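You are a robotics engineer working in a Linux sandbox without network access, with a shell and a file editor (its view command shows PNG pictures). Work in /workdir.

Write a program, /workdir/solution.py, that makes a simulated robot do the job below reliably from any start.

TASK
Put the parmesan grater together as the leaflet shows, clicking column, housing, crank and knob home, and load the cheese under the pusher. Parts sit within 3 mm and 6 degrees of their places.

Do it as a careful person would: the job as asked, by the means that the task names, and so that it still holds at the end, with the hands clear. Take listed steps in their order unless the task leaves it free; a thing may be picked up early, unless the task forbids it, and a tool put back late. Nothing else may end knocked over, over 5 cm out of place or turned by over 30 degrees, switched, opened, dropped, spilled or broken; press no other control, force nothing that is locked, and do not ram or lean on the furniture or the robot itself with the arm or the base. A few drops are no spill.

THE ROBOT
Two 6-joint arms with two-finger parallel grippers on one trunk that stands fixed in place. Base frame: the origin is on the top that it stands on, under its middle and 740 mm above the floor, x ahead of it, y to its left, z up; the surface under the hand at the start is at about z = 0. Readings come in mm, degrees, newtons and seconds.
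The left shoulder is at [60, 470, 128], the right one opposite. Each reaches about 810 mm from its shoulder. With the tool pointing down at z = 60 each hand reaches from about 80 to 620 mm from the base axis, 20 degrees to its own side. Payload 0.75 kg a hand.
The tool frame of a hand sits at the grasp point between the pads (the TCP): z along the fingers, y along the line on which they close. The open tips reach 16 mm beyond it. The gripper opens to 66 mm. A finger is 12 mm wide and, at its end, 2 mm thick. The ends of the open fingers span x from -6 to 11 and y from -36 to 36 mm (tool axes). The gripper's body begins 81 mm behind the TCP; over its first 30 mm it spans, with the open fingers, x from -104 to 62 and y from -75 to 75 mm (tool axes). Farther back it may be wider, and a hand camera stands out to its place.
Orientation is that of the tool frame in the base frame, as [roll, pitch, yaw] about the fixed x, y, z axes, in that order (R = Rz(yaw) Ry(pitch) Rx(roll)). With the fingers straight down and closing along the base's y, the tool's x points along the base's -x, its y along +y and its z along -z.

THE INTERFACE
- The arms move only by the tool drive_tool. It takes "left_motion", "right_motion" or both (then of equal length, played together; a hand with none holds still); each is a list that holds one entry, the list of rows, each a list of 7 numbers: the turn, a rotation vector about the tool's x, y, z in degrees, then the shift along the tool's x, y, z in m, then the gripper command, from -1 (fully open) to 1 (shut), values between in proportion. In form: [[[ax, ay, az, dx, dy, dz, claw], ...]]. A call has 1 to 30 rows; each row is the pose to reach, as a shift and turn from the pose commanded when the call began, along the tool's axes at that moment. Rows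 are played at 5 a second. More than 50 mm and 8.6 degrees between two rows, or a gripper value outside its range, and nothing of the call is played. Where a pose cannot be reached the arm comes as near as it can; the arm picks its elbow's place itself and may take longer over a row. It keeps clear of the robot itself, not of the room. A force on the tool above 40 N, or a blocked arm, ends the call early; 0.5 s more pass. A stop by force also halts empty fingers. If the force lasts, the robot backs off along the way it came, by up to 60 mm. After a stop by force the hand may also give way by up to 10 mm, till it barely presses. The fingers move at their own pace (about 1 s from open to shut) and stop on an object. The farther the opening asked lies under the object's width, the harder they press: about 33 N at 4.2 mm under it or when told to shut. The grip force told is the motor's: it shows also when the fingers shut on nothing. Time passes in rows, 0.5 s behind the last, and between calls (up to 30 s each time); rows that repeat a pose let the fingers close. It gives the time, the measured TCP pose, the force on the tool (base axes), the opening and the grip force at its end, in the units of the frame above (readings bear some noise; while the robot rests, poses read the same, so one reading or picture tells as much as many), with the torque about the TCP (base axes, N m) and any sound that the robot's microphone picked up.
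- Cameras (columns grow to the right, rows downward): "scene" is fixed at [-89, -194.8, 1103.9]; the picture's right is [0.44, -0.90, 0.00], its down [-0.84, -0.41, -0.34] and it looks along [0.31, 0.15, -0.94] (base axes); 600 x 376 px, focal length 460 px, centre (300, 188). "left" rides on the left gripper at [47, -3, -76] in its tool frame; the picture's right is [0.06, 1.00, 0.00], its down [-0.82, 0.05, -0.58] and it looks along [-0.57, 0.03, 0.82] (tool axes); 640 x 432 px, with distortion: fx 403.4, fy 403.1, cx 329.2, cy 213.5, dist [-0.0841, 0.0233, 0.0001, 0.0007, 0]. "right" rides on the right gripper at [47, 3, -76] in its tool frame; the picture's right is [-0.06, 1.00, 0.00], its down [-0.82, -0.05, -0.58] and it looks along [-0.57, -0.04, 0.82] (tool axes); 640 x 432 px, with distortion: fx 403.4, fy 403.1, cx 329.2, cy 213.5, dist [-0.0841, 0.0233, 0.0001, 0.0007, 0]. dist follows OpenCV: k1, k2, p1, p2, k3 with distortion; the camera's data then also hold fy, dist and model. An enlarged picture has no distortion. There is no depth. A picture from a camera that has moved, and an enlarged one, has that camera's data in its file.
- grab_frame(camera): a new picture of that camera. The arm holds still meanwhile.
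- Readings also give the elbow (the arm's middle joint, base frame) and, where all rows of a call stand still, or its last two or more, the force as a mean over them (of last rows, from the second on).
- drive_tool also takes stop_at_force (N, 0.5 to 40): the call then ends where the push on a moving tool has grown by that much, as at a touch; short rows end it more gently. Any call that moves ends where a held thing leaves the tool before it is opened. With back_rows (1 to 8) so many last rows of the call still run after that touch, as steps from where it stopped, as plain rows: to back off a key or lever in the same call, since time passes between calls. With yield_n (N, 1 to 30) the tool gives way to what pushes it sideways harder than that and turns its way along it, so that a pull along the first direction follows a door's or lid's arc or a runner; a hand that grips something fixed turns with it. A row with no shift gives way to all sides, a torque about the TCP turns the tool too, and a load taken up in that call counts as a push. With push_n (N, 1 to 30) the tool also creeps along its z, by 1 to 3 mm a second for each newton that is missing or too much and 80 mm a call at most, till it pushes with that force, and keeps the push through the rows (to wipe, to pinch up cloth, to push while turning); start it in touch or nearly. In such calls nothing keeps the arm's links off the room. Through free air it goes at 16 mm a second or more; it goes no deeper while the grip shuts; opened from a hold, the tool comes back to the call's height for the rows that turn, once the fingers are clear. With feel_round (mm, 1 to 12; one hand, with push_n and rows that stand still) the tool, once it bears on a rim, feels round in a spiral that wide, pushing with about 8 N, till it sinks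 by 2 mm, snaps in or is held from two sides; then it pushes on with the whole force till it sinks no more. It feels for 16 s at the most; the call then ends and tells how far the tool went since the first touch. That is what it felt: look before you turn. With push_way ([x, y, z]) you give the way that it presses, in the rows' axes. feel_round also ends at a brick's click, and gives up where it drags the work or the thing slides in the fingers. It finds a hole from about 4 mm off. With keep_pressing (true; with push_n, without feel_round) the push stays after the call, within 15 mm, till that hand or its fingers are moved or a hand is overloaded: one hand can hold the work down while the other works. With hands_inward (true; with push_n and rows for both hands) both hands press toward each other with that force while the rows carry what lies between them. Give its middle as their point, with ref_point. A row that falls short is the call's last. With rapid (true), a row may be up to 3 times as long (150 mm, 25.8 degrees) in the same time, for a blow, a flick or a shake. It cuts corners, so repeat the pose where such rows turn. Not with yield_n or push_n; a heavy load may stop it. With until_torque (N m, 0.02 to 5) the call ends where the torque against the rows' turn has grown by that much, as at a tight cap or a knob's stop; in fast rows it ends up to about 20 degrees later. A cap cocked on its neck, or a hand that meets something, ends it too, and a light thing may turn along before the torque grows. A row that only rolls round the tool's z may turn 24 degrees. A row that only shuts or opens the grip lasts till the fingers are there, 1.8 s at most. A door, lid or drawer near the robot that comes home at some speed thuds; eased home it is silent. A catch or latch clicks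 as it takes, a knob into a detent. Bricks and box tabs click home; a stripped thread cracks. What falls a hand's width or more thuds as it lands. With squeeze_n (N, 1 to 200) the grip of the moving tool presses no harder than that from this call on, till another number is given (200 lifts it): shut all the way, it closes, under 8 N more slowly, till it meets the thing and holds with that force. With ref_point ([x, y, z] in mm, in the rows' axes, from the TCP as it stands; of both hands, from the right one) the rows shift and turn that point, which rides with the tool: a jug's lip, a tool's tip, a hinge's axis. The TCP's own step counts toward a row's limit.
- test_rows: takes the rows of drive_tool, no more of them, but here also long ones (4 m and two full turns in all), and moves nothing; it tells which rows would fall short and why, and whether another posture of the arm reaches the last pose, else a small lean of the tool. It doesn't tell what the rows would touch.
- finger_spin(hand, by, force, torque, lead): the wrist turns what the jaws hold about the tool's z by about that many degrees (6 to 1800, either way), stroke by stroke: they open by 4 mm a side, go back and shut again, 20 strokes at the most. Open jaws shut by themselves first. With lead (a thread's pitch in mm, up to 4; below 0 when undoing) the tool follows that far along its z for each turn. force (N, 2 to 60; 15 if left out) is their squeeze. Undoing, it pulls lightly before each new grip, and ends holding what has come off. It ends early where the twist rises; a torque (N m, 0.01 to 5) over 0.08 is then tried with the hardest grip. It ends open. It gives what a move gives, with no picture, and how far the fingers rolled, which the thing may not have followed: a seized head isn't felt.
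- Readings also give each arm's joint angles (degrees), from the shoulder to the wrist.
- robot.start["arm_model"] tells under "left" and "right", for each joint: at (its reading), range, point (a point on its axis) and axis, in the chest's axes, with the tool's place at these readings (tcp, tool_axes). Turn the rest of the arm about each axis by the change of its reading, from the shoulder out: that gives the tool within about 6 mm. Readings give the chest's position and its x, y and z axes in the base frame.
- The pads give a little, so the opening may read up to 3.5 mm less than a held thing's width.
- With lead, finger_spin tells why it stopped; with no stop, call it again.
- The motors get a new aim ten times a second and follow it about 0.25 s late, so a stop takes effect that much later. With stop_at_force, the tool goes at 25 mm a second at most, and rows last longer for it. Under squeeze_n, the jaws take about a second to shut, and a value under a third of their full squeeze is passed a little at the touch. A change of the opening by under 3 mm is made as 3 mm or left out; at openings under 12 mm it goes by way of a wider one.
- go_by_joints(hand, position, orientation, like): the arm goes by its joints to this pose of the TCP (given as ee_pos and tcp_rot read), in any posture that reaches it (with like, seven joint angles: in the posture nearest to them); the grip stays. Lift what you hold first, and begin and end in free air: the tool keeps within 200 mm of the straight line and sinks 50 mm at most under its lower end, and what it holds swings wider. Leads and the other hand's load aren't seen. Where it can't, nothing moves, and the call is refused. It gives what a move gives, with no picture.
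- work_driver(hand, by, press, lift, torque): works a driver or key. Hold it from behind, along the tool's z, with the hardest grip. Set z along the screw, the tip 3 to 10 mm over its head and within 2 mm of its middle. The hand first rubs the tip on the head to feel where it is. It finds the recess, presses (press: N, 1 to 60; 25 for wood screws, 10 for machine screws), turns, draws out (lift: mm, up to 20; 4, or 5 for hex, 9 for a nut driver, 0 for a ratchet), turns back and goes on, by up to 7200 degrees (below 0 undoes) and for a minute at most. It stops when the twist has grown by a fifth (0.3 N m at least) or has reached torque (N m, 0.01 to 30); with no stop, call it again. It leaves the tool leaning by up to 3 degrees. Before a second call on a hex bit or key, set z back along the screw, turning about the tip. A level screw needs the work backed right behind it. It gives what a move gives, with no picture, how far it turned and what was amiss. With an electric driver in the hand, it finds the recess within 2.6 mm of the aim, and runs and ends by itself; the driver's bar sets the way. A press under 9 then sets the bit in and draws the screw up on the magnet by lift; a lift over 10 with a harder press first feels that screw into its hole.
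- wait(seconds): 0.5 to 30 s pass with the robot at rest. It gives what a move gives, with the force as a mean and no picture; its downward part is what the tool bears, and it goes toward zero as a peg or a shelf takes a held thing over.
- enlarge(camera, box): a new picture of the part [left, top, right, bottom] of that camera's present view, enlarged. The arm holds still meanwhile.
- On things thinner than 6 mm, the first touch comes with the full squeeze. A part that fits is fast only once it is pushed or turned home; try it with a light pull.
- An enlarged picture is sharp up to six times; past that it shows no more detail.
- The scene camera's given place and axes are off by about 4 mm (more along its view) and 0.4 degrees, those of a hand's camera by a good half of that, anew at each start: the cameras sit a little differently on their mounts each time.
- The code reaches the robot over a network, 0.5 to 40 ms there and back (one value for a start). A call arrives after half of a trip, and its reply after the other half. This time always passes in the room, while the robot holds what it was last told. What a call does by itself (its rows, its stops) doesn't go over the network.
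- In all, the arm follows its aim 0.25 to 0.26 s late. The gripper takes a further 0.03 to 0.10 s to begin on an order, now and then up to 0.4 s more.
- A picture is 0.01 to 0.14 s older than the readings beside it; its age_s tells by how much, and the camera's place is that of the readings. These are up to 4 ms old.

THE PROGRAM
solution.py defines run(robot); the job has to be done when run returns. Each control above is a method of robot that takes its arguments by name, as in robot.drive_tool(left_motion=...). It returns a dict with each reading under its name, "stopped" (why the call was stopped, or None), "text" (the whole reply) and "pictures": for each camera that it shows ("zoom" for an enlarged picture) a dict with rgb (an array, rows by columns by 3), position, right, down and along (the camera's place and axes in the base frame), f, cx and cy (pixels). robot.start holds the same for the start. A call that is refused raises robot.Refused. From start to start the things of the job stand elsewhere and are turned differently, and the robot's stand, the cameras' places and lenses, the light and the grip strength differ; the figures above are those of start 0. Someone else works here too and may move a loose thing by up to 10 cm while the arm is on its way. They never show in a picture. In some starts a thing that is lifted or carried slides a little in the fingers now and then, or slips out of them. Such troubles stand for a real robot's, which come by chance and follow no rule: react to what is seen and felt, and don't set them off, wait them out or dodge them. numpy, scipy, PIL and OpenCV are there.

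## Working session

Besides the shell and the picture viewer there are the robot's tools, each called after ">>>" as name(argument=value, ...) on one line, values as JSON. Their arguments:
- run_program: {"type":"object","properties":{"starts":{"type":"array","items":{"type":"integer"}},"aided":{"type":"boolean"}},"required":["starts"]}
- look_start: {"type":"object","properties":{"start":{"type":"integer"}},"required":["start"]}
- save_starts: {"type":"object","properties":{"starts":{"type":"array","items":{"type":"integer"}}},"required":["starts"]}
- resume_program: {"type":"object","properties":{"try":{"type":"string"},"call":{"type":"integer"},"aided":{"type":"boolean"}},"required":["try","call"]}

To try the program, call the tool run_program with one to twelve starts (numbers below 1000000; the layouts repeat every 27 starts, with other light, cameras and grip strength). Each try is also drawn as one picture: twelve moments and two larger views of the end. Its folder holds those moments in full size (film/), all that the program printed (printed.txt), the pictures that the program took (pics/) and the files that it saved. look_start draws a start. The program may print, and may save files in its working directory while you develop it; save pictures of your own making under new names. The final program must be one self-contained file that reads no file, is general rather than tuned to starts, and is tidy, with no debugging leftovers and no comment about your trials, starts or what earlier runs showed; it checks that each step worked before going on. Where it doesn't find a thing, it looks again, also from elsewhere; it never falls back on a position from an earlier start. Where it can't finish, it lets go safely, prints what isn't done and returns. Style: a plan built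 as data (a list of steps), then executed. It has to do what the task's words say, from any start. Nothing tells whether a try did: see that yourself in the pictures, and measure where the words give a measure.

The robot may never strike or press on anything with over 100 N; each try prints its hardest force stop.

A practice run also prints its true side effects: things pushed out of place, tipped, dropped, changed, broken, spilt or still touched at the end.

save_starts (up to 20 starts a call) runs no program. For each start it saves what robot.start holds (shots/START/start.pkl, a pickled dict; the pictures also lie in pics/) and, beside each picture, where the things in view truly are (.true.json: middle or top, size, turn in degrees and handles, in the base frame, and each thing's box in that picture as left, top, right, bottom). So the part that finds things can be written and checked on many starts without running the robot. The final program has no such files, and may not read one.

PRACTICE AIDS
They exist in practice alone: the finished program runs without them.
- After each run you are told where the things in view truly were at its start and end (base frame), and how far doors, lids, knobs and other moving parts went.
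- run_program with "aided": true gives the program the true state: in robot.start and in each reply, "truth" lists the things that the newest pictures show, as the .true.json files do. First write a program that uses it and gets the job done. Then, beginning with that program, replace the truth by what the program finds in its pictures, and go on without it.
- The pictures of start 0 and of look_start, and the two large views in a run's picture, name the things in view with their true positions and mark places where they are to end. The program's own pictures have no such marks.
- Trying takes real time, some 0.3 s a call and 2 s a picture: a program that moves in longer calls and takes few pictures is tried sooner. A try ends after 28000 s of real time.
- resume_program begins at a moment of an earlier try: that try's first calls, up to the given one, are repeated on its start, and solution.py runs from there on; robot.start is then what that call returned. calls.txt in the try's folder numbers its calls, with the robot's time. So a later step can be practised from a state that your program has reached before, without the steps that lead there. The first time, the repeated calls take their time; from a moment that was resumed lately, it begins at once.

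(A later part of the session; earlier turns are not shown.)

>>> run_program(starts=[28,40,50,73,42,31,43,47,48,37,53,49], aided=true)

```text
start 28: the program ran to its end; ended at 730 s after 483 calls; force stops 0; side effects: none; picture: runs/017_start28/film.png
truly, at the start (base frame, mm): grater base middle [267.0, -22.0, 19.0], turned -93.0 degrees; cheese bowl middle [366.0, 251.0, 35.0], turned -89.0 degrees; grating drum middle [202.0, 270.0, 46.0], turned -72.0 degrees; grater hopper middle [372.0, -383.0, 28.0], turned 170.0 degrees; parmesan chunk middle [356.0, 333.0, 28.0], turned -138.0 degrees; cheese pusher middle [295.0, -239.0, 45.0], turned 83.0 degrees; grater column middle [163.0, -239.0, 41.0], turned -11.0 degrees; grater housing middle [405.0, -292.0, 71.0], turned 176.0 degrees; grater crank middle [202.0, -380.0, 26.0], turned -83.0 degrees; small parts board middle [294.0, 275.0, 13.0], turned -89.0 degrees; wide parts board middle [320.0, -290.0, 12.0], turned -90.0 degrees; leaflet middle [588.0, -69.0, 133.0], turned -91.0 degrees; roasting pan middle [550.0, 375.0, 12.0], turned -90.0 degrees
truly, at the end (base frame, mm): grater base middle [267.0, -22.0, 19.0], turned -93.0 degrees; cheese bowl middle [269.0, 24.0, 41.0], turned -79.0 degrees; grating drum middle [265.0, -60.0, 132.0], turned -3.0 degrees; grater hopper middle [265.0, -65.0, 206.0], turned -3.0 degrees; parmesan chunk middle [266.0, -66.0, 171.0], turned -3.0 degrees; cheese pusher middle [267.0, -65.0, 220.0], turned 177.0 degrees; grater column middle [265.0, -64.0, 59.0], turned -93.0 degrees; grater housing middle [265.0, -64.0, 143.0], turned -93.0 degrees; grater crank middle [262.0, -112.0, 103.0], turned 176.0 degrees; grater knob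 middle [261.0, -124.0, 70.0], turned -3.0 degrees; wide parts board middle [320.0, -290.0, 12.0], turned -90.0 degrees; small parts board middle [294.0, 275.0, 13.0], turned -89.0 degrees; orange t-shirt middle [282.0, 536.0, 32.0], its own corners (two of the hem, then the upper outer ends) [[361.0, 540.0, 1.0], [289.0, 532.0, 1.0], [233.0, 634.0, 1.0], [337.0, 459.0, 1.0]], the middle of its top edge [198.0, 559.0, 5.0], 20% lying open; roasting pan middle [550.0, 375.0, 12.0], turned -90.0 degrees; red napkin middle [298.0, -618.0, 20.0], its own corners [[263.0, -562.0, 1.0], [216.0, -631.0, 3.0], [271.0, -699.0, 16.0], [410.0, -534.0, 24.0]], 24% lying open; leaflet middle [588.0, -69.0, 133.0], turned -91.0 degrees
The grater is put together and loaded.

start 40: the program ran to its end; ended at 951 s after 597 calls; force stops 0; side effects: none; picture: runs/017_start40/film.png
truly, at the start (base frame, mm): grater base middle [270.0, -27.0, 19.0], turned -102.0 degrees; cheese bowl middle [337.0, 255.0, 35.0], turned -80.0 degrees; grating drum middle [167.0, 250.0, 46.0], turned -70.0 degrees; grater hopper middle [445.0, -357.0, 28.0], turned -84.0 degrees; parmesan chunk middle [240.0, 310.0, 28.0], turned 31.0 degrees; cheese pusher middle [317.0, -197.0, 45.0], turned 92.0 degrees; grater column middle [161.0, -344.0, 41.0], turned -143.0 degrees; grater housing middle [544.0, -273.0, 28.0], turned -57.0 degrees; grater crank middle [143.0, -252.0, 14.0], turned 85.0 degrees; grater knob middle [266.0, -257.0, 29.0], turned -143.0 degrees; wide parts board middle [320.0, -290.0, 12.0], turned -90.0 degrees; small parts board middle [259.0, 252.0, 13.0], turned -91.0 degrees; leaflet middle [615.0, -14.0, 133.0], turned -90.0 degrees; roasting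 pan middle [550.0, 375.0, 12.0], turned -90.0 degrees
truly, at the end (base frame, mm): grater base middle [271.0, -27.0, 19.0], turned -102.0 degrees; cheese bowl middle [278.0, 18.0, 41.0], turned -34.0 degrees; grating drum middle [263.0, -64.0, 132.0], turned 169.0 degrees; grater hopper middle [262.0, -67.0, 206.0], turned -11.0 degrees; parmesan chunk middle [261.0, -66.0, 171.0], turned 169.0 degrees; cheese pusher middle [261.0, -67.0, 220.0], turned 169.0 degrees; grater column middle [262.0, -68.0, 59.0], turned -101.0 degrees; grater housing middle [262.0, -68.0, 143.0], turned -101.0 degrees; grater crank middle [252.0, -115.0, 103.0], turned 170.0 degrees; grater knob middle [249.0, -127.0, 70.0], turned -11.0 degrees; wide parts board middle [320.0, -290.0, 12.0], turned -90.0 degrees; small parts board middle [259.0, 252.0, 13.0], turned -91.0 degrees; orange t-shirt middle [282.0, 536.0, 32.0], its own corners (two of the hem, then the upper outer ends) [[361.0, 540.0, 1.0], [289.0, 532.0, 1.0], [233.0, 634.0, 1.0], [337.0, 459.0, 1.0]], the middle of its top edge [198.0, 559.0, 5.0], 20% lying open; roasting pan middle [550.0, 375.0, 12.0], turned -90.0 degrees; red napkin middle [298.0, -618.0, 20.0], its own corners [[263.0, -562.0, 1.0], [216.0, -631.0, 3.0], [271.0, -699.0, 16.0], [410.0, -534.0, 24.0]], 24% lying open
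crank: the crank is no longer where it was
The grater is put together and loaded.

start 50: the program ran to its end; ended at 795 s after 564 calls; force stops 0; side effects: none; picture: runs/017_start50/film.png
truly, at the start (base frame, mm): grater base middle [279.0, 82.0, 19.0], turned -94.0 degrees; cheese bowl middle [362.0, 345.0, 35.0], turned 69.0 degrees; grating drum middle [228.0, 326.0, 46.0], turned -74.0 degrees; grater hopper middle [458.0, -304.0, 22.0], turned -45.0 degrees; parmesan chunk middle [198.0, 423.0, 28.0], turned 129.0 degrees; cheese pusher middle [379.0, -101.0, 45.0], turned 73.0 degrees; grater column middle [213.0, -250.0, 53.0], turned -27.0 degrees; grater housing middle [510.0, -99.0, 55.0], turned 93.0 degrees; grater crank middle [136.0, -241.0, 14.0], turned -142.0 degrees; grater knob middle [344.0, -248.0, 29.0], turned -15.0 degrees; small parts board middle [320.0, 330.0, 13.0], turned -90.0 degrees; red napkin middle [297.0, -518.0, 20.0], its own corners [[263.0, -462.0, 1.0], [216.0, -531.0, 3.0], [271.0, -599.0, 16.0], [409.0, -434.0, 24.0]], 24% lying open; leaflet middle [616.0, 77.0, 133.0], turned -88.0 degrees; roasting pan middle [550.0, 475.0, 12.0], turned -90.0 degrees; table caddy middle [547.0, -513.0, 13.0], turned -90.0 degrees; wide parts board middle [320.0, -190.0, 12.0], turned -90.0 degrees
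truly, at the end (base frame, mm): grater base middle [279.0, 82.0, 19.0], turned -94.0 degrees; cheese bowl middle [282.0, 127.0, 41.0], turned -172.0 degrees; grating drum middle [277.0, 43.0, 132.0], turned 177.0 degrees; grater hopper middle [276.0, 40.0, 206.0], turned 86.0 degrees; parmesan chunk middle [277.0, 39.0, 171.0], turned -6.0 degrees; cheese pusher middle [275.0, 39.0, 219.0], turned -4.0 degrees; grater column middle [276.0, 40.0, 59.0], turned 86.0 degrees; grater housing middle [276.0, 40.0, 143.0], turned -94.0 degrees; grater crank middle [272.0, -8.0, 103.0], turned 177.0 degrees; grater knob middle [270.0, -21.0, 70.0], turned -4.0 degrees; small parts board middle [320.0, 330.0, 13.0], turned -90.0 degrees; red napkin middle [297.0, -518.0, 20.0], its own corners [[263.0, -462.0, 1.0], [216.0, -531.0, 3.0], [271.0, -599.0, 16.0], [409.0, -434.0, 24.0]], 24% lying open; wide parts board middle [320.0, -190.0, 12.0], turned -90.0 degrees; orange t-shirt middle [282.0, 636.0, 32.0], its own corners (two of the hem, then the upper outer ends) [[361.0, 640.0, 1.0], [289.0, 632.0, 1.0], [233.0, 734.0, 1.0], [337.0, 559.0, 1.0]], the middle of its top edge [198.0, 659.0, 5.0], 20% lying open; roasting pan middle [550.0, 475.0, 12.0], turned -90.0 degrees; table caddy middle [547.0, -513.0, 13.0], turned -90.0 degrees
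The grater is put together and loaded.

start 73: the program ran to its end; ended at 768 s after 552 calls; force stops 0; side effects: none; picture: runs/017_start73/film.png
truly, at the start (base frame, mm): grater base middle [273.0, 81.0, 19.0], turned -93.0 degrees; cheese bowl middle [392.0, 305.0, 35.0], turned -90.0 degrees; grating drum middle [228.0, 326.0, 46.0], turned -74.0 degrees; grater hopper middle [410.0, -295.0, 25.0], turned 35.0 degrees; parmesan chunk middle [338.0, 407.0, 28.0], turned -73.0 degrees; cheese pusher middle [297.0, -217.0, 45.0], turned -58.0 degrees; grater column middle [157.0, -291.0, 41.0], turned 7.0 degrees; grater housing middle [481.0, -134.0, 51.0], turned -178.0 degrees; grater crank middle [211.0, -201.0, 26.0], turned 103.0 degrees; grater knob middle [210.0, -104.0, 29.0], turned 61.0 degrees; small parts board middle [320.0, 330.0, 13.0], turned -90.0 degrees; wide parts board middle [299.0, -185.0, 12.0], turned -83.0 degrees; leaflet middle [596.0, 75.0, 133.0], turned -90.0 degrees; roasting pan middle [550.0, 475.0, 12.0], turned -90.0 degrees; orange t-shirt middle [282.0, 636.0, 32.0], its own corners (two of the hem, then the upper outer ends) [[361.0, 640.0, 1.0], [289.0, 632.0, 1.0], [233.0, 734.0, 1.0], [337.0, 559.0, 1.0]], the middle of its top edge [198.0, 659.0, 5.0], 20% lying open
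truly, at the end (base frame, mm): grater base middle [274.0, 82.0, 19.0], turned -92.0 degrees; cheese bowl middle [277.0, 126.0, 41.0], turned -51.0 degrees; grating drum middle [273.0, 44.0, 132.0], turned 177.0 degrees; grater hopper middle [272.0, 41.0, 206.0], turned 178.0 degrees; parmesan chunk middle [272.0, 40.0, 171.0], turned 88.0 degrees; cheese pusher middle [271.0, 41.0, 220.0], turned -92.0 degrees; grater column middle [273.0, 40.0, 59.0], turned -92.0 degrees; grater housing middle [273.0, 40.0, 143.0], turned -92.0 degrees; grater crank middle [271.0, -8.0, 103.0], turned 174.0 degrees; grater knob middle [270.0, -20.0, 70.0], turned -3.0 degrees; small parts board middle [320.0, 330.0, 13.0], turned -90.0 degrees; red napkin middle [297.0, -518.0, 20.0], its own corners [[263.0, -462.0, 1.0], [216.0, -531.0, 3.0], [271.0, -599.0, 16.0], [409.0, -434.0, 24.0]], 24% lying open; wide parts board middle [299.0, -185.0, 12.0], turned -83.0 degrees; roasting pan middle [550.0, 475.0, 12.0], turned -90.0 degrees; table caddy middle [547.0, -513.0, 13.0], turned -90.0 degrees; leaflet middle [596.0, 75.0, 133.0], turned -90.0 degrees
The grater is put together and loaded.

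start 42: the program ran to its end; ended at 847 s after 575 calls; force stops 0; side effects: none; picture: runs/017_start42/film.png
truly, at the start (base frame, mm): grater base middle [340.0, 81.0, 19.0], turned -78.0 degrees; cheese bowl middle [380.0, 330.0, 35.0], turned -88.0 degrees; grating drum middle [215.0, 345.0, 46.0], turned -72.0 degrees; grater hopper middle [434.0, -262.0, 28.0], turned -113.0 degrees; parmesan chunk middle [310.0, 440.0, 28.0], turned 56.0 degrees; cheese pusher middle [287.0, -132.0, 45.0], turned 152.0 degrees; grater column middle [128.0, -226.0, 41.0], turned -89.0 degrees; grater housing middle [107.0, -33.0, 34.0], turned 164.0 degrees; grater crank middle [186.0, -314.0, 22.0], turned 60.0 degrees; grater knob middle [303.0, -259.0, 29.0], turned -92.0 degrees; red napkin middle [297.0, -518.0, 20.0], its own corners [[263.0, -462.0, 1.0], [216.0, -531.0, 3.0], [271.0, -599.0, 16.0], [409.0, -434.0, 24.0]], 24% lying open; small parts board middle [307.0, 352.0, 13.0], turned -88.0 degrees; table caddy middle [547.0, -513.0, 13.0], turned -90.0 degrees; wide parts board middle [320.0, -189.0, 12.0], turned -92.0 degrees; leaflet middle [603.0, 57.0, 133.0], turned -90.0 degrees
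truly, at the end (base frame, mm): grater base middle [340.0, 81.0, 19.0], turned -78.0 degrees; cheese bowl middle [332.0, 125.0, 41.0], turned -13.0 degrees; grating drum middle [348.0, 43.0, 132.0], turned 12.0 degrees; grater hopper middle [349.0, 39.0, 206.0], turned 11.0 degrees; cheese pusher middle [347.0, 39.0, 219.0], turned 102.0 degrees; grater column middle [349.0, 40.0, 59.0], turned 102.0 degrees; grater housing middle [349.0, 40.0, 143.0], turned -78.0 degrees; grater crank middle [358.0, -7.0, 103.0], turned -165.0 degrees; grater knob middle [361.0, -19.0, 70.0], turned -168.0 degrees; small parts board middle [307.0, 352.0, 13.0], turned -88.0 degrees; red napkin middle [297.0, -518.0, 20.0], its own corners [[263.0, -462.0, 1.0], [216.0, -531.0, 3.0], [271.0, -599.0, 16.0], [409.0, -434.0, 24.0]], 24% lying open; wide parts board middle [320.0, -189.0, 12.0], turned -92.0 degrees; orange t-shirt middle [282.0, 636.0, 32.0], its own corners (two of the hem, then the upper outer ends) [[361.0, 640.0, 1.0], [289.0, 632.0, 1.0], [233.0, 734.0, 1.0], [337.0, 559.0, 1.0]], the middle of its top edge [198.0, 659.0, 5.0], 20% lying open; roasting pan middle [550.0, 475.0, 12.0], turned -90.0 degrees; table caddy middle [547.0, -513.0, 13.0], turned -90.0 degrees
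The grater is put together and loaded.

start 31: the program did not end by itself; ended at 246 s after 138 calls; force stops 0; side effects: none; picture: runs/017_start31/film.png
truly, at the start (base frame, mm): grater base middle [327.0, 62.0, 19.0], turned -91.0 degrees; cheese bowl middle [392.0, 305.0, 35.0], turned -90.0 degrees; grating drum middle [228.0, 326.0, 46.0], turned -69.0 degrees; grater hopper middle [348.0, -253.0, 28.0], turned 1.0 degrees; parmesan chunk middle [335.0, 469.0, 16.0], turned -109.0 degrees; cheese pusher middle [329.0, -99.0, 45.0], turned -85.0 degrees; grater column middle [112.0, -255.0, 15.0], turned -165.0 degrees; grater housing middle [440.0, -110.0, 71.0], turned -14.0 degrees; grater crank middle [207.0, -295.0, 26.0], turned -115.0 degrees; grater knob middle [165.0, -78.0, 12.0], turned -97.0 degrees; small parts board middle [320.0, 330.0, 13.0], turned -90.0 degrees; wide parts board middle [320.0, -190.0, 12.0], turned -90.0 degrees; leaflet middle [594.0, 82.0, 133.0], turned -90.0 degrees; roasting pan middle [550.0, 475.0, 12.0], turned -90.0 degrees; orange t-shirt middle [282.0, 636.0, 32.0], its own corners (two of the hem, then the upper outer ends) [[361.0, 640.0, 1.0], [289.0, 632.0, 1.0], [233.0, 734.0, 1.0], [336.0, 559.0, 1.0]], the middle of its top edge [198.0, 659.0, 5.0], 20% lying open
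truly, at the end (base frame, mm): grater base middle [327.0, 62.0, 19.0], turned -91.0 degrees; cheese bowl middle [329.0, 105.0, 41.0], turned 30.0 degrees; grating drum middle [228.0, 326.0, 46.0], turned -65.0 degrees; grater hopper middle [348.0, -253.0, 28.0], turned 1.0 degrees; parmesan chunk middle [335.0, 469.0, 16.0], turned -109.0 degrees; cheese pusher middle [329.0, -99.0, 45.0], turned -85.0 degrees; grater column middle [326.0, 20.0, 59.0], turned -91.0 degrees; grater housing middle [440.0, -110.0, 71.0], turned -14.0 degrees; grater crank middle [207.0, -295.0, 26.0], turned -115.0 degrees; grater knob middle [165.0, -78.0, 12.0], turned -97.0 degrees; wide parts board middle [320.0, -190.0, 12.0], turned -90.0 degrees; leaflet middle [594.0, 82.0, 133.0], turned -90.0 degrees; small parts board middle [320.0, 330.0, 13.0], turned -90.0 degrees; roasting pan middle [550.0, 475.0, 12.0], turned -90.0 degrees; orange t-shirt middle [282.0, 636.0, 32.0], its own corners (two of the hem, then the upper outer ends) [[361.0, 640.0, 1.0], [289.0, 632.0, 1.0], [233.0, 734.0, 1.0], [336.0, 559.0, 1.0]], the middle of its top edge [198.0, 659.0, 5.0], 20% lying open

start 43: the program did not end by itself; ended at 521 s after 345 calls; force stops 0; side effects: none; picture: runs/017_start43/film.png
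truly, at the start (base frame, mm): grater base middle [309.0, -12.0, 19.0], turned -96.0 degrees; cheese bowl middle [409.0, 271.0, 35.0], turned 166.0 degrees; grating drum middle [228.0, 226.0, 46.0], turned -64.0 degrees; grater hopper middle [420.0, -371.0, 28.0], turned 153.0 degrees; parmesan chunk middle [274.0, 350.0, 21.0], turned 96.0 degrees; cheese pusher middle [527.0, -286.0, 19.0], turned -171.0 degrees; grater column middle [89.0, -303.0, 19.0], turned 91.0 degrees; grater housing middle [457.0, -200.0, 71.0], turned 75.0 degrees; grater crank middle [232.0, -351.0, 26.0], turned -109.0 degrees; grater knob middle [287.0, -311.0, 29.0], turned -9.0 degrees; wide parts board middle [326.0, -286.0, 12.0], turned -94.0 degrees; small parts board middle [320.0, 230.0, 13.0], turned -90.0 degrees; leaflet middle [611.0, -41.0, 133.0], turned -91.0 degrees; roasting pan middle [550.0, 375.0, 12.0], turned -90.0 degrees
truly, at the end (base frame, mm): grater base middle [309.0, -12.0, 19.0], turned -96.0 degrees; cheese bowl middle [313.0, 33.0, 41.0], turned 131.0 degrees; grating drum middle [305.0, -50.0, 132.0], turned 175.0 degrees; grater hopper middle [420.0, -371.0, 28.0], turned 153.0 degrees; cheese pusher middle [527.0, -286.0, 19.0], turned -171.0 degrees; grater column middle [305.0, -53.0, 59.0], turned -96.0 degrees; grater housing middle [305.0, -53.0, 143.0], turned -95.0 degrees; grater crank middle [232.0, -351.0, 26.0], turned -109.0 degrees; grater knob middle [287.0, -311.0, 29.0], turned -9.0 degrees; wide parts board middle [326.0, -286.0, 12.0], turned -94.0 degrees; small parts board middle [320.0, 230.0, 13.0], turned -90.0 degrees; orange t-shirt middle [282.0, 536.0, 32.0], its own corners (two of the hem, then the upper outer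 ends) [[361.0, 540.0, 1.0], [289.0, 532.0, 1.0], [233.0, 634.0, 1.0], [337.0, 459.0, 1.0]], the middle of its top edge [198.0, 559.0, 5.0], 20% lying open; red napkin middle [297.0, -618.0, 20.0], its own corners [[263.0, -562.0, 1.0], [216.0, -631.0, 3.0], [271.0, -699.0, 16.0], [409.0, -534.0, 24.0]], 24% lying open; roasting pan middle [550.0, 375.0, 12.0], turned -90.0 degrees
column: the column is no longer where it was
column: there is no clear way for the right arm

start 47: the program ran to its end; ended at 574 s after 373 calls; force stops 0; side effects: none; picture: runs/017_start47/film.png
truly, at the start (base frame, mm): grater base middle [296.0, -9.0, 19.0], turned -84.0 degrees; cheese bowl middle [372.0, 275.0, 35.0], turned 18.0 degrees; grating drum middle [216.0, 236.0, 46.0], turned -73.0 degrees; grater hopper middle [442.0, -402.0, 24.0], turned 28.0 degrees; parmesan chunk middle [274.0, 327.0, 28.0], turned -100.0 degrees; cheese pusher middle [319.0, -279.0, 45.0], turned -72.0 degrees; grater column middle [111.0, -170.0, 15.0], turned -55.0 degrees; grater housing middle [450.0, -215.0, 71.0], turned -69.0 degrees; grater crank middle [209.0, -368.0, 26.0], turned 102.0 degrees; grater knob middle [314.0, -426.0, 12.0], turned -179.0 degrees; wide parts board middle [320.0, -290.0, 12.0], turned -90.0 degrees; small parts board middle [308.0, 238.0, 13.0], turned -91.0 degrees; leaflet middle [606.0, -45.0, 133.0], turned -89.0 degrees
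truly, at the end (base frame, mm): grater base middle [296.0, -9.0, 19.0], turned -84.0 degrees; cheese bowl middle [293.0, 36.0, 41.0], turned 95.0 degrees; grating drum middle [300.0, -48.0, 132.0], turned 5.0 degrees; grater hopper middle [442.0, -402.0, 24.0], turned 28.0 degrees; parmesan chunk middle [274.0, 327.0, 28.0], turned -100.0 degrees; cheese pusher middle [319.0, -279.0, 45.0], turned -72.0 degrees; grater column middle [300.0, -51.0, 59.0], turned 95.0 degrees; grater housing middle [300.0, -51.0, 143.0], turned -84.0 degrees; grater crank middle [243.0, -349.0, 26.0], turned 109.0 degrees; grater knob middle [314.0, -426.0, 12.0], turned -179.0 degrees; wide parts board middle [320.0, -290.0, 12.0], turned -90.0 degrees; small parts board middle [308.0, 238.0, 13.0], turned -91.0 degrees; orange t-shirt middle [282.0, 536.0, 32.0], its own corners (two of the hem, then the upper outer ends) [[361.0, 540.0, 1.0], [289.0, 532.0, 1.0], [233.0, 634.0, 1.0], [337.0, 459.0, 1.0]], the middle of its top edge [198.0, 559.0, 5.0], 20% lying open; roasting pan middle [550.0, 375.0, 12.0], turned -90.0 degrees; red napkin middle [297.0, -618.0, 20.0], its own corners [[263.0, -562.0, 1.0], [216.0, -631.0, 3.0], [271.0, -699.0, 16.0], [409.0, -534.0, 24.0]], 24% lying open
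crank: the crank is no longer where it was
crank: the crank is no longer where it was
crank: the crank is no longer where it was
crank: the crank is no longer where it was
crank: the crank is no longer where it was
crank: the crank is no longer where it was
crank: the crank is no longer where it was
Not done: crank, knob, hopper, cheese, pusher

start 48: the program ran to its end; ended at 723 s after 487 calls; force stops 0; side effects: none; picture: runs/017_start48/film.png
truly, at the start (base frame, mm): grater base middle [298.0, 79.0, 19.0], turned -79.0 degrees; cheese bowl middle [341.0, 334.0, 35.0], turned 96.0 degrees; grating drum middle [229.0, 328.0, 46.0], turned -73.0 degrees; grater hopper middle [355.0, -240.0, 28.0], turned -46.0 degrees; parmesan chunk middle [222.0, 428.0, 28.0], turned -108.0 degrees; cheese pusher middle [305.0, -165.0, 45.0], turned -90.0 degrees; grater column middle [138.0, -176.0, 41.0], turned -18.0 degrees; grater housing middle [396.0, -113.0, 71.0], turned -165.0 degrees; grater crank middle [242.0, -272.0, 26.0], turned -24.0 degrees; grater knob middle [395.0, -321.0, 12.0], turned 175.0 degrees; red napkin middle [297.0, -518.0, 20.0], its own corners [[263.0, -462.0, 1.0], [216.0, -531.0, 3.0], [271.0, -599.0, 16.0], [409.0, -434.0, 24.0]], 24% lying open; small parts board middle [321.0, 336.0, 13.0], turned -88.0 degrees; table caddy middle [547.0, -513.0, 13.0], turned -90.0 degrees; leaflet middle [603.0, 68.0, 133.0], turned -92.0 degrees; wide parts board middle [320.0, -190.0, 12.0], turned -90.0 degrees; roasting pan middle [550.0, 475.0, 12.0], turned -90.0 degrees
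truly, at the end (base frame, mm): grater base middle [298.0, 80.0, 19.0], turned -79.0 degrees; cheese bowl middle [290.0, 124.0, 41.0], turned 1.0 degrees; grating drum middle [305.0, 42.0, 132.0], turned -170.0 degrees; grater hopper middle [305.0, 38.0, 206.0], turned -79.0 degrees; parmesan chunk middle [305.0, 38.0, 171.0], turned 11.0 degrees; cheese pusher middle [304.0, 37.0, 220.0], turned 11.0 degrees; grater column middle [306.0, 38.0, 59.0], turned 101.0 degrees; grater housing middle [306.0, 38.0, 143.0], turned -79.0 degrees; grater crank middle [314.0, -9.0, 103.0], turned -171.0 degrees; grater knob middle [316.0, -21.0, 70.0], turned -168.0 degrees; small parts board middle [321.0, 336.0, 13.0], turned -88.0 degrees; red napkin middle [297.0, -518.0, 20.0], its own corners [[263.0, -462.0, 1.0], [216.0, -531.0, 3.0], [271.0, -599.0, 16.0], [409.0, -434.0, 24.0]], 24% lying open; wide parts board middle [320.0, -190.0, 12.0], turned -90.0 degrees; orange t-shirt middle [282.0, 636.0, 32.0], its own corners (two of the hem, then the upper outer ends) [[361.0, 640.0, 1.0], [289.0, 632.0, 1.0], [233.0, 734.0, 1.0], [337.0, 559.0, 1.0]], the middle of its top edge [198.0, 659.0, 5.0], 20% lying open; roasting pan middle [550.0, 475.0, 12.0], turned -90.0 degrees; table caddy middle [547.0, -513.0, 13.0], turned -90.0 degrees
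The grater is put together and loaded.

start 37: the program ran to its end; ended at 1349 s after 895 calls; force stops 0; side effects: none; picture: runs/017_start37/film.png
truly, at the start (base frame, mm): grater base middle [319.0, 80.0, 19.0], turned -107.0 degrees; cheese bowl middle [394.0, 380.0, 35.0], turned -180.0 degrees; grating drum middle [218.0, 376.0, 46.0], turned -80.0 degrees; grater hopper middle [379.0, -277.0, 28.0], turned -90.0 degrees; parmesan chunk middle [273.0, 348.0, 28.0], turned 12.0 degrees; cheese pusher middle [291.0, -97.0, 45.0], turned -54.0 degrees; grater column middle [156.0, -293.0, 41.0], turned 96.0 degrees; grater housing middle [369.0, -182.0, 71.0], turned 121.0 degrees; grater crank middle [159.0, -181.0, 21.0], turned -34.0 degrees; grater knob middle [287.0, -225.0, 29.0], turned -136.0 degrees; red napkin middle [297.0, -518.0, 20.0], its own corners [[263.0, -462.0, 1.0], [216.0, -531.0, 3.0], [271.0, -599.0, 16.0], [409.0, -434.0, 24.0]], 24% lying open; small parts board middle [309.0, 362.0, 13.0], turned -101.0 degrees; table caddy middle [547.0, -513.0, 13.0], turned -90.0 degrees; leaflet middle [602.0, 27.0, 133.0], turned -91.0 degrees; wide parts board middle [320.0, -190.0, 12.0], turned -90.0 degrees
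truly, at the end (base frame, mm): grater base middle [320.0, 81.0, 19.0], turned -107.0 degrees; cheese bowl middle [335.0, 124.0, 41.0], turned -94.0 degrees; grating drum middle [308.0, 44.0, 132.0], turned -18.0 degrees; grater hopper middle [307.0, 41.0, 206.0], turned 73.0 degrees; cheese pusher middle [308.0, 40.0, 219.0], turned -107.0 degrees; grater column middle [307.0, 41.0, 59.0], turned -107.0 degrees; grater housing middle [307.0, 41.0, 143.0], turned -107.0 degrees; grater crank middle [294.0, -5.0, 103.0], turned -21.0 degrees; grater knob middle [291.0, -17.0, 70.0], turned 163.0 degrees; small parts board middle [309.0, 362.0, 13.0], turned -101.0 degrees; red napkin middle [297.0, -518.0, 20.0], its own corners [[263.0, -462.0, 1.0], [216.0, -531.0, 3.0], [271.0, -599.0, 16.0], [409.0, -434.0, 24.0]], 24% lying open; wide parts board middle [320.0, -190.0, 12.0], turned -90.0 degrees; orange t-shirt middle [282.0, 636.0, 32.0], its own corners (two of the hem, then the upper outer ends) [[361.0, 640.0, 1.0], [289.0, 632.0, 1.0], [233.0, 734.0, 1.0], [337.0, 559.0, 1.0]], the middle of its top edge [198.0, 659.0, 5.0], 20% lying open; roasting pan middle [550.0, 475.0, 12.0], turned -90.0 degrees; table caddy middle [547.0, -513.0, 13.0], turned -90.0 degrees
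crank: the crank is no longer where it was
crank: the crank does not go in
crank: stopped in row 6 (right hand): the held thing left the tool; the commanded pose is now the measured one
cheese: stopped in row 6 (left hand): the held thing left the tool; the commanded pose is now the measured one
pusher: the pusher does not sit in its place
The grater is put together and loaded.

start 53: the program ran to its end; ended at 819 s after 539 calls; force stops 0; side effects: none; picture: runs/017_start53/film.png
truly, at the start (base frame, mm): grater base middle [314.0, -46.0, 19.0], turned -91.0 degrees; cheese bowl middle [450.0, 141.0, 35.0], turned 93.0 degrees; grating drum middle [228.0, 226.0, 46.0], turned -58.0 degrees; grater hopper middle [452.0, -363.0, 28.0], turned -143.0 degrees; parmesan chunk middle [403.0, 285.0, 28.0], turned 169.0 degrees; cheese pusher middle [484.0, -199.0, 27.0], turned -180.0 degrees; grater column middle [143.0, -337.0, 41.0], turned 108.0 degrees; grater housing middle [395.0, -248.0, 71.0], turned -90.0 degrees; grater crank middle [201.0, -261.0, 26.0], turned -148.0 degrees; grater knob middle [276.0, -338.0, 29.0], turned 54.0 degrees; wide parts board middle [320.0, -290.0, 12.0], turned -90.0 degrees; small parts board middle [320.0, 230.0, 13.0], turned -90.0 degrees; leaflet middle [610.0, -25.0, 133.0], turned -90.0 degrees; roasting pan middle [550.0, 375.0, 12.0], turned -90.0 degrees; red napkin middle [297.0, -618.0, 20.0], its own corners [[263.0, -562.0, 1.0], [216.0, -631.0, 3.0], [271.0, -699.0, 16.0], [409.0, -534.0, 24.0]], 24% lying open
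truly, at the end (base frame, mm): grater base middle [315.0, -46.0, 19.0], turned -91.0 degrees; cheese bowl middle [316.0, -4.0, 41.0], turned 134.0 degrees; grating drum middle [314.0, -85.0, 132.0], turned -1.0 degrees; grater hopper middle [314.0, -88.0, 206.0], turned -91.0 degrees; parmesan chunk middle [312.0, -90.0, 171.0], turned -1.0 degrees; cheese pusher middle [313.0, -89.0, 220.0], turned -91.0 degrees; grater column middle [314.0, -88.0, 59.0], turned -91.0 degrees; grater housing middle [314.0, -88.0, 143.0], turned -91.0 degrees; grater crank middle [312.0, -136.0, 103.0], turned 177.0 degrees; grater knob middle [312.0, -149.0, 70.0], turned -1.0 degrees; wide parts board middle [319.0, -291.0, 12.0], turned -90.0 degrees; small parts board middle [320.0, 230.0, 13.0], turned -90.0 degrees; orange t-shirt middle [282.0, 536.0, 32.0], its own corners (two of the hem, then the upper outer ends) [[361.0, 540.0, 1.0], [289.0, 532.0, 1.0], [233.0, 634.0, 1.0], [337.0, 459.0, 1.0]], the middle of its top edge [198.0, 559.0, 5.0], 20% lying open; roasting pan middle [550.0, 375.0, 12.0], turned -90.0 degrees; red napkin middle [297.0, -618.0, 20.0], its own corners [[263.0, -562.0, 1.0], [216.0, -631.0, 3.0], [271.0, -699.0, 16.0], [409.0, -534.0, 24.0]], 24% lying open
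cheese: the cheese cannot be fitted as it is held
The grater is put together and loaded.

start 49: the program ran to its end; ended at 1078 s after 685 calls; force stops 0; side effects: none; picture: runs/017_start49/film.png
truly, at the start (base frame, mm): grater base middle [271.0, 95.0, 19.0], turned -87.0 degrees; cheese bowl middle [311.0, 315.0, 35.0], turned -99.0 degrees; grating drum middle [210.0, 345.0, 46.0], turned -75.0 degrees; grater hopper middle [365.0, -244.0, 28.0], turned -15.0 degrees; parmesan chunk middle [407.0, 415.0, 28.0], turned 32.0 degrees; cheese pusher middle [242.0, -109.0, 45.0], turned 66.0 degrees; grater column middle [185.0, -239.0, 53.0], turned -105.0 degrees; grater housing middle [433.0, -112.0, 71.0], turned 63.0 degrees; grater crank middle [173.0, -300.0, 23.0], turned 166.0 degrees; grater knob middle [319.0, -109.0, 29.0], turned -47.0 degrees; small parts board middle [302.0, 343.0, 13.0], turned -94.0 degrees; wide parts board middle [317.0, -197.0, 12.0], turned -89.0 degrees; leaflet middle [590.0, 73.0, 133.0], turned -89.0 degrees; roasting pan middle [550.0, 475.0, 12.0], turned -90.0 degrees; orange t-shirt middle [282.0, 636.0, 32.0], its own corners (two of the hem, then the upper outer ends) [[361.0, 640.0, 1.0], [289.0, 632.0, 1.0], [233.0, 734.0, 1.0], [336.0, 559.0, 1.0]], the middle of its top edge [198.0, 659.0, 5.0], 20% lying open
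truly, at the end (base frame, mm): grater base middle [271.0, 95.0, 19.0], turned -87.0 degrees; cheese bowl middle [268.0, 141.0, 41.0], turned 179.0 degrees; grating drum middle [273.0, 57.0, 132.0], turned 3.0 degrees; grater hopper middle [274.0, 52.0, 206.0], turned 92.0 degrees; cheese pusher middle [274.0, 53.0, 220.0], turned 93.0 degrees; grater column middle [274.0, 53.0, 59.0], turned -87.0 degrees; grater housing middle [274.0, 53.0, 143.0], turned -87.0 degrees; grater crank middle [278.0, 5.0, 103.0], turned 2.0 degrees; grater knob middle [280.0, -7.0, 70.0], turned 3.0 degrees; small parts board middle [302.0, 343.0, 13.0], turned -94.0 degrees; red napkin middle [298.0, -518.0, 20.0], its own corners [[263.0, -462.0, 1.0], [216.0, -531.0, 3.0], [271.0, -599.0, 16.0], [410.0, -434.0, 24.0]], 24% lying open; wide parts board middle [317.0, -197.0, 12.0], turned -89.0 degrees; roasting pan middle [550.0, 475.0, 12.0], turned -90.0 degrees; orange t-shirt middle [282.0, 636.0, 32.0], its own corners (two of the hem, then the upper outer ends) [[361.0, 640.0, 1.0], [289.0, 632.0, 1.0], [233.0, 734.0, 1.0], [336.0, 559.0, 1.0]], the middle of its top edge [198.0, 659.0, 5.0], 20% lying open; table caddy middle [547.0, -513.0, 13.0], turned -90.0 degrees; leaflet middle [590.0, 73.0, 133.0], turned -89.0 degrees
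cheese: the cheese is not to be found
The grater is put together and loaded.
```

```bash
cd /workdir; for s in 31 43; do echo == $s; ls runs/017_start$s; cat runs/017_start$s/printed.txt | tail -20; tail -8 runs/017_start$s/trace.txt; tail -3 runs/017_start$s/calls.txt | cut -c1-200; stat -c '%y' runs/017_start$s/trace.txt; done; free -m; dmesg 2>/dev/null | tail -5; cat /sys/fs/cgroup/memory.events /sys/fs/cgroup/memory.max /sys/fs/cgroup/memory.peak 2>/dev/null; grep -h cpu runs/017_*/trace.txt
```

```text
== 31
calls.txt
film
film.png
pics
printed.txt
solution.py
start.pkl
state_bowl.pkl
state_column.pkl
state_housing.pkl
trace.txt
131 p46 230s track p46 right base True [0.83 0.28 0.97] [2.21 2.2  0.48]
131 p46 230s track p46 right column True [0.89 1.   0.98] [ 0.4  -0.19  0.82]
132 p47 230s track p47 left base True [0.76 0.29 0.86] [2.2  2.08 0.48]
132 p47 230s track p47 left bowl True [0.86 0.65 0.91] [-0.12  0.06  0.35]
132 p47 230s track p47 left column True [0.79 0.77 1.  ] [ 0.36 -0.12  0.39]
132 p47 230s sits column 0.38 1.0 0.26
132 p47 230s STEP housing
136 p48 241s track p48 right base True [0.71 0.18 0.96] [2.48 2.86 0.49]
136 241.3 s grab_frame
137 246.1 s drive_tool
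138 246.1 s grab_frame
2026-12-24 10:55:43.472467226 +0000
== 43
calls.txt
film
film.png
pics
printed.txt
solution.py
start.pkl
state_bowl.pkl
state_column.pkl
state_crank.pkl
state_drum.pkl
state_housing.pkl
trace.txt
column: the column is no longer where it was
column: there is no clear way for the right arm
338 p93 504s track p93 left drum True [0.97 0.74 0.99] [ 0.32 -0.3   0.16]
339 p94 504s track p94 right housing True [0.86 0.96 0.94] [-0.08 -1.23  0.24]
339 p94 504s track p94 right base True [0.75 0.36 0.99] [-0.6   4.41  0.47]
339 p94 504s track p94 right bowl True [0.81 0.78 0.91] [-0.29 -0.44  0.57]
339 p94 504s track p94 right column True [0.82 0.25 0.99] [ 0.2  -1.04  0.46]
339 p94 504s track p94 right drum True [0.82 0.27 0.98] [ 0.22 -1.   -0.21]
339 p94 504s sits drum 0.63 -0.76 0.2
339 p94 504s STEP crank
343 516.5 s grab_frame
344 521.2 s drive_tool
345 521.2 s grab_frame
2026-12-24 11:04:58.208487501 +0000
               total        used        free      shared  buff/cache   available
Mem:            3984         388        3356          13         470        3596
Swap:              0           0           0
483 p144 730s cpu 123.26
895 p233 1349s cpu 172.58
597 p167 951s cpu 140.05
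575 p157 847s cpu 121.79
373 p108 574s cpu 121.29
487 p144 723s cpu 114.08
685 p200 1078s cpu 166.08
564 p151 795s cpu 116.48
539 p152 819s cpu 122.28
552 p151 768s cpu 112.01
```

```bash
cd /workdir; grep -h -n "" runs/017_start47/trace.txt | sed -n '/STEP crank/,$p' | grep -v settle | cut -c1-190 | head -60
```

```text
224:231 p74 365s STEP crank
225:237 p76 378s find crank 0.6 [75, 76] [ 202. -370.   26.] up [-0.   -0.01  1.  ] [-1.27 -1.48 -0.56]
226:237 p76 378s track p75 right knob True [0.62 0.76 0.99] [-0.66 -1.35 -0.64]
227:275 p76 378s hold crank None inf  None
228:275 p76 378s regrip crank right 6.58 [ 245. -377.   12.] up [-0.  0.  1.]
229:277 p77 384s track p77 right crank True [0.73 0.52 0.98] [-1.33 -1.36 -0.4 ]
231:279 p78 386s track p78 right crank True [0.75 0.52 0.94] [-1.43 -1.35 -0.14]
233:283 p79 389s track p79 right crank True [0.86 0.55 0.94] [-1.36 -1.43  0.1 ]
235:284 p79 390s grip crank right opening 25.0 26 [ 37. -12. 145. -11.  59. -24.]
236:286 p80 392s track p80 right crank True HELD [0.83 0.79 0.58] slip [-0.32  0.24  0.19] [-0.5  -1.19 -0.15] [-1.32 -1.79  1.2 ]
237:288 p80 395s feed right 21.56 F 0.0 [ 0.52  0.22  0.03 -0.14] []
238:289 p80 396s feed right 17.31 F 0.0 [ 0.15 -0.03  0.06 -0.1 ] []
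239:290 p80 397s feed right 11.7 F 0.0 [-0.22  0.04  0.11 -0.08] []
240:291 p80 398s feed right 7.23 F 0.0 [-0.23  0.1  -0.02  0.2 ] []
241:292 p80 398s feed right 4.01 F 0.0 [ 0.7   0.19  0.09 -0.02] []
242:293 p80 399s feed right 2.93 F 0.0 [ 0.3   0.25  0.19 -0.05] []
243:294 p80 401s feed right 2.84 F 3.0 [ 0.3   0.25  0.19 -0.05] [-2.78  1.34 21.18]
244:301 p82 412s find crank 0.64 [81, 82] [ 235. -351.   25.] up [-0.01 -0.    1.  ] [-1.89 -1.31 -1.26]
245:301 p82 412s track p81 right knob True [0.92 1.   0.99] [-0.72 -1.36 -0.63]
246:301 p82 412s track p82 right knob True [0.83 1.   0.99] [-0.7  -1.37 -0.63]
247:301 p82 412s hold crank right 2.89 [-0.16  0.46 -0.87] None
248:303 p83 417s track p83 right crank False [0.92 0.53 0.21] [-1.68 -1.22 -0.46]
249:303 p83 417s track p83 right crank False [0.92 0.53 0.21] [-1.68 -1.22 -0.46]
250:303 p83 417s MISHAP the crank is no longer where it was confirm assemble>fetch>take>grip>confirm
251:307 p84 426s track p84 left base True [0.72 0.42 0.83] [-6.49 -0.37  0.47]
252:312 p86 434s find crank 0.66 [85, 86] [ 235. -351.   25.] up [-0.01  0.    1.  ] [-1.2  -1.59 -1.23]
253:312 p86 434s track p86 right pusher True [0.68 0.48 0.99] [-0.29 -1.45  0.34]
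254:312 p86 434s track p86 right knob True [0.84 1.   1.  ] [-0.41 -1.3  -0.62]
255:312 p86 434s hold crank right 2.97 [-0.17  0.46 -0.87] None
256:314 p87 438s track p87 right crank False [0.84 0.53 0.24] [-1.14 -1.56 -0.62]
257:314 p87 438s track p87 right crank False [0.84 0.53 0.24] [-1.14 -1.56 -0.62]
258:314 p87 438s MISHAP the crank is no longer where it was confirm assemble>fetch>take>grip>confirm
259:318 p88 448s track p88 left base True [0.71 0.48 0.92] [-6.46 -0.51  0.46]
260:323 p90 458s find crank 0.6 [89, 90] [ 235. -351.   25.] up [-0.   -0.01  1.  ] [-1.24 -1.   -1.04]
261:323 p90 458s track p90 right knob True [0.86 1.   1.  ] [-0.44 -0.86 -0.6 ]
262:323 p90 458s hold crank right 3.07 [-0.15  0.47 -0.87] None
263:325 p91 462s track p91 right crank False [0.89 0.53 0.22] [-1.19 -0.98 -0.7 ]
264:325 p91 462s track p91 right crank False [0.89 0.53 0.22] [-1.19 -0.98 -0.7 ]
265:325 p91 462s MISHAP the crank is no longer where it was confirm assemble>fetch>take>grip>confirm
266:329 p92 471s track p92 left base True [0.78 0.41 0.94] [-6.38 -0.82  0.46]
267:334 p94 481s find crank 0.56 [93, 94] [ 235. -351.   25.] up [-0. -0.  1.] [-1.34 -1.17 -1.48]
268:334 p94 481s track p94 right knob True [0.89 1.   1.  ] [-0.42 -0.64 -0.6 ]
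269:334 p94 481s hold crank right 3.1 [-0.17  0.47 -0.87] None
270:336 p95 484s track p95 right crank False [0.7  0.52 0.23] [-1.39 -1.13 -0.9 ]
271:336 p95 484s track p95 right crank False [0.7  0.52 0.23] [-1.39 -1.13 -0.9 ]
272:336 p95 484s MISHAP the crank is no longer where it was confirm assemble>fetch>take>grip>confirm
273:340 p96 494s track p96 left base True [0.75 0.42 0.93] [-6.28 -1.01  0.45]
274:345 p98 504s find crank 0.55 [97, 98] [ 235. -351.   25.] up [-0.   -0.01  1.  ] [-1.44 -1.18 -1.56]
275:345 p98 504s track p98 right pusher True [0.71 0.55 0.98] [-0.33 -0.7   0.35]
276:345 p98 504s track p98 right knob True [0.89 1.   1.  ] [-0.45 -0.54 -0.62]
277:345 p98 504s hold crank right 3.06 [-0.16  0.47 -0.87] None
278:347 p99 509s track p99 right crank False [0.77 0.54 0.23] [-1.42 -1.13 -0.71]
279:347 p99 509s track p99 right crank False [0.77 0.54 0.23] [-1.42 -1.13 -0.71]
280:347 p99 509s MISHAP the crank is no longer where it was confirm assemble>fetch>take>grip>confirm
281:351 p100 518s track p100 left base True [0.96 0.27 0.91] [-6.26 -1.1   0.45]
282:356 p102 528s find crank 0.57 [101, 102] [ 235. -351.   25.] up [-0. -0.  1.] [-1.43 -0.78 -1.07]
283:356 p102 528s track p102 right knob True [0.86 1.   1.  ] [-0.45 -0.54 -0.64]
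284:356 p102 528s hold crank right 3.06 [-0.16  0.47 -0.87] None
285:358 p103 536s track p103 right crank False [0.96 0.53 0.25] [-1.33 -0.75 -0.76]
286:358 p103 536s track p103 right crank False [0.96 0.53 0.25] [-1.33 -0.75 -0.76]
```

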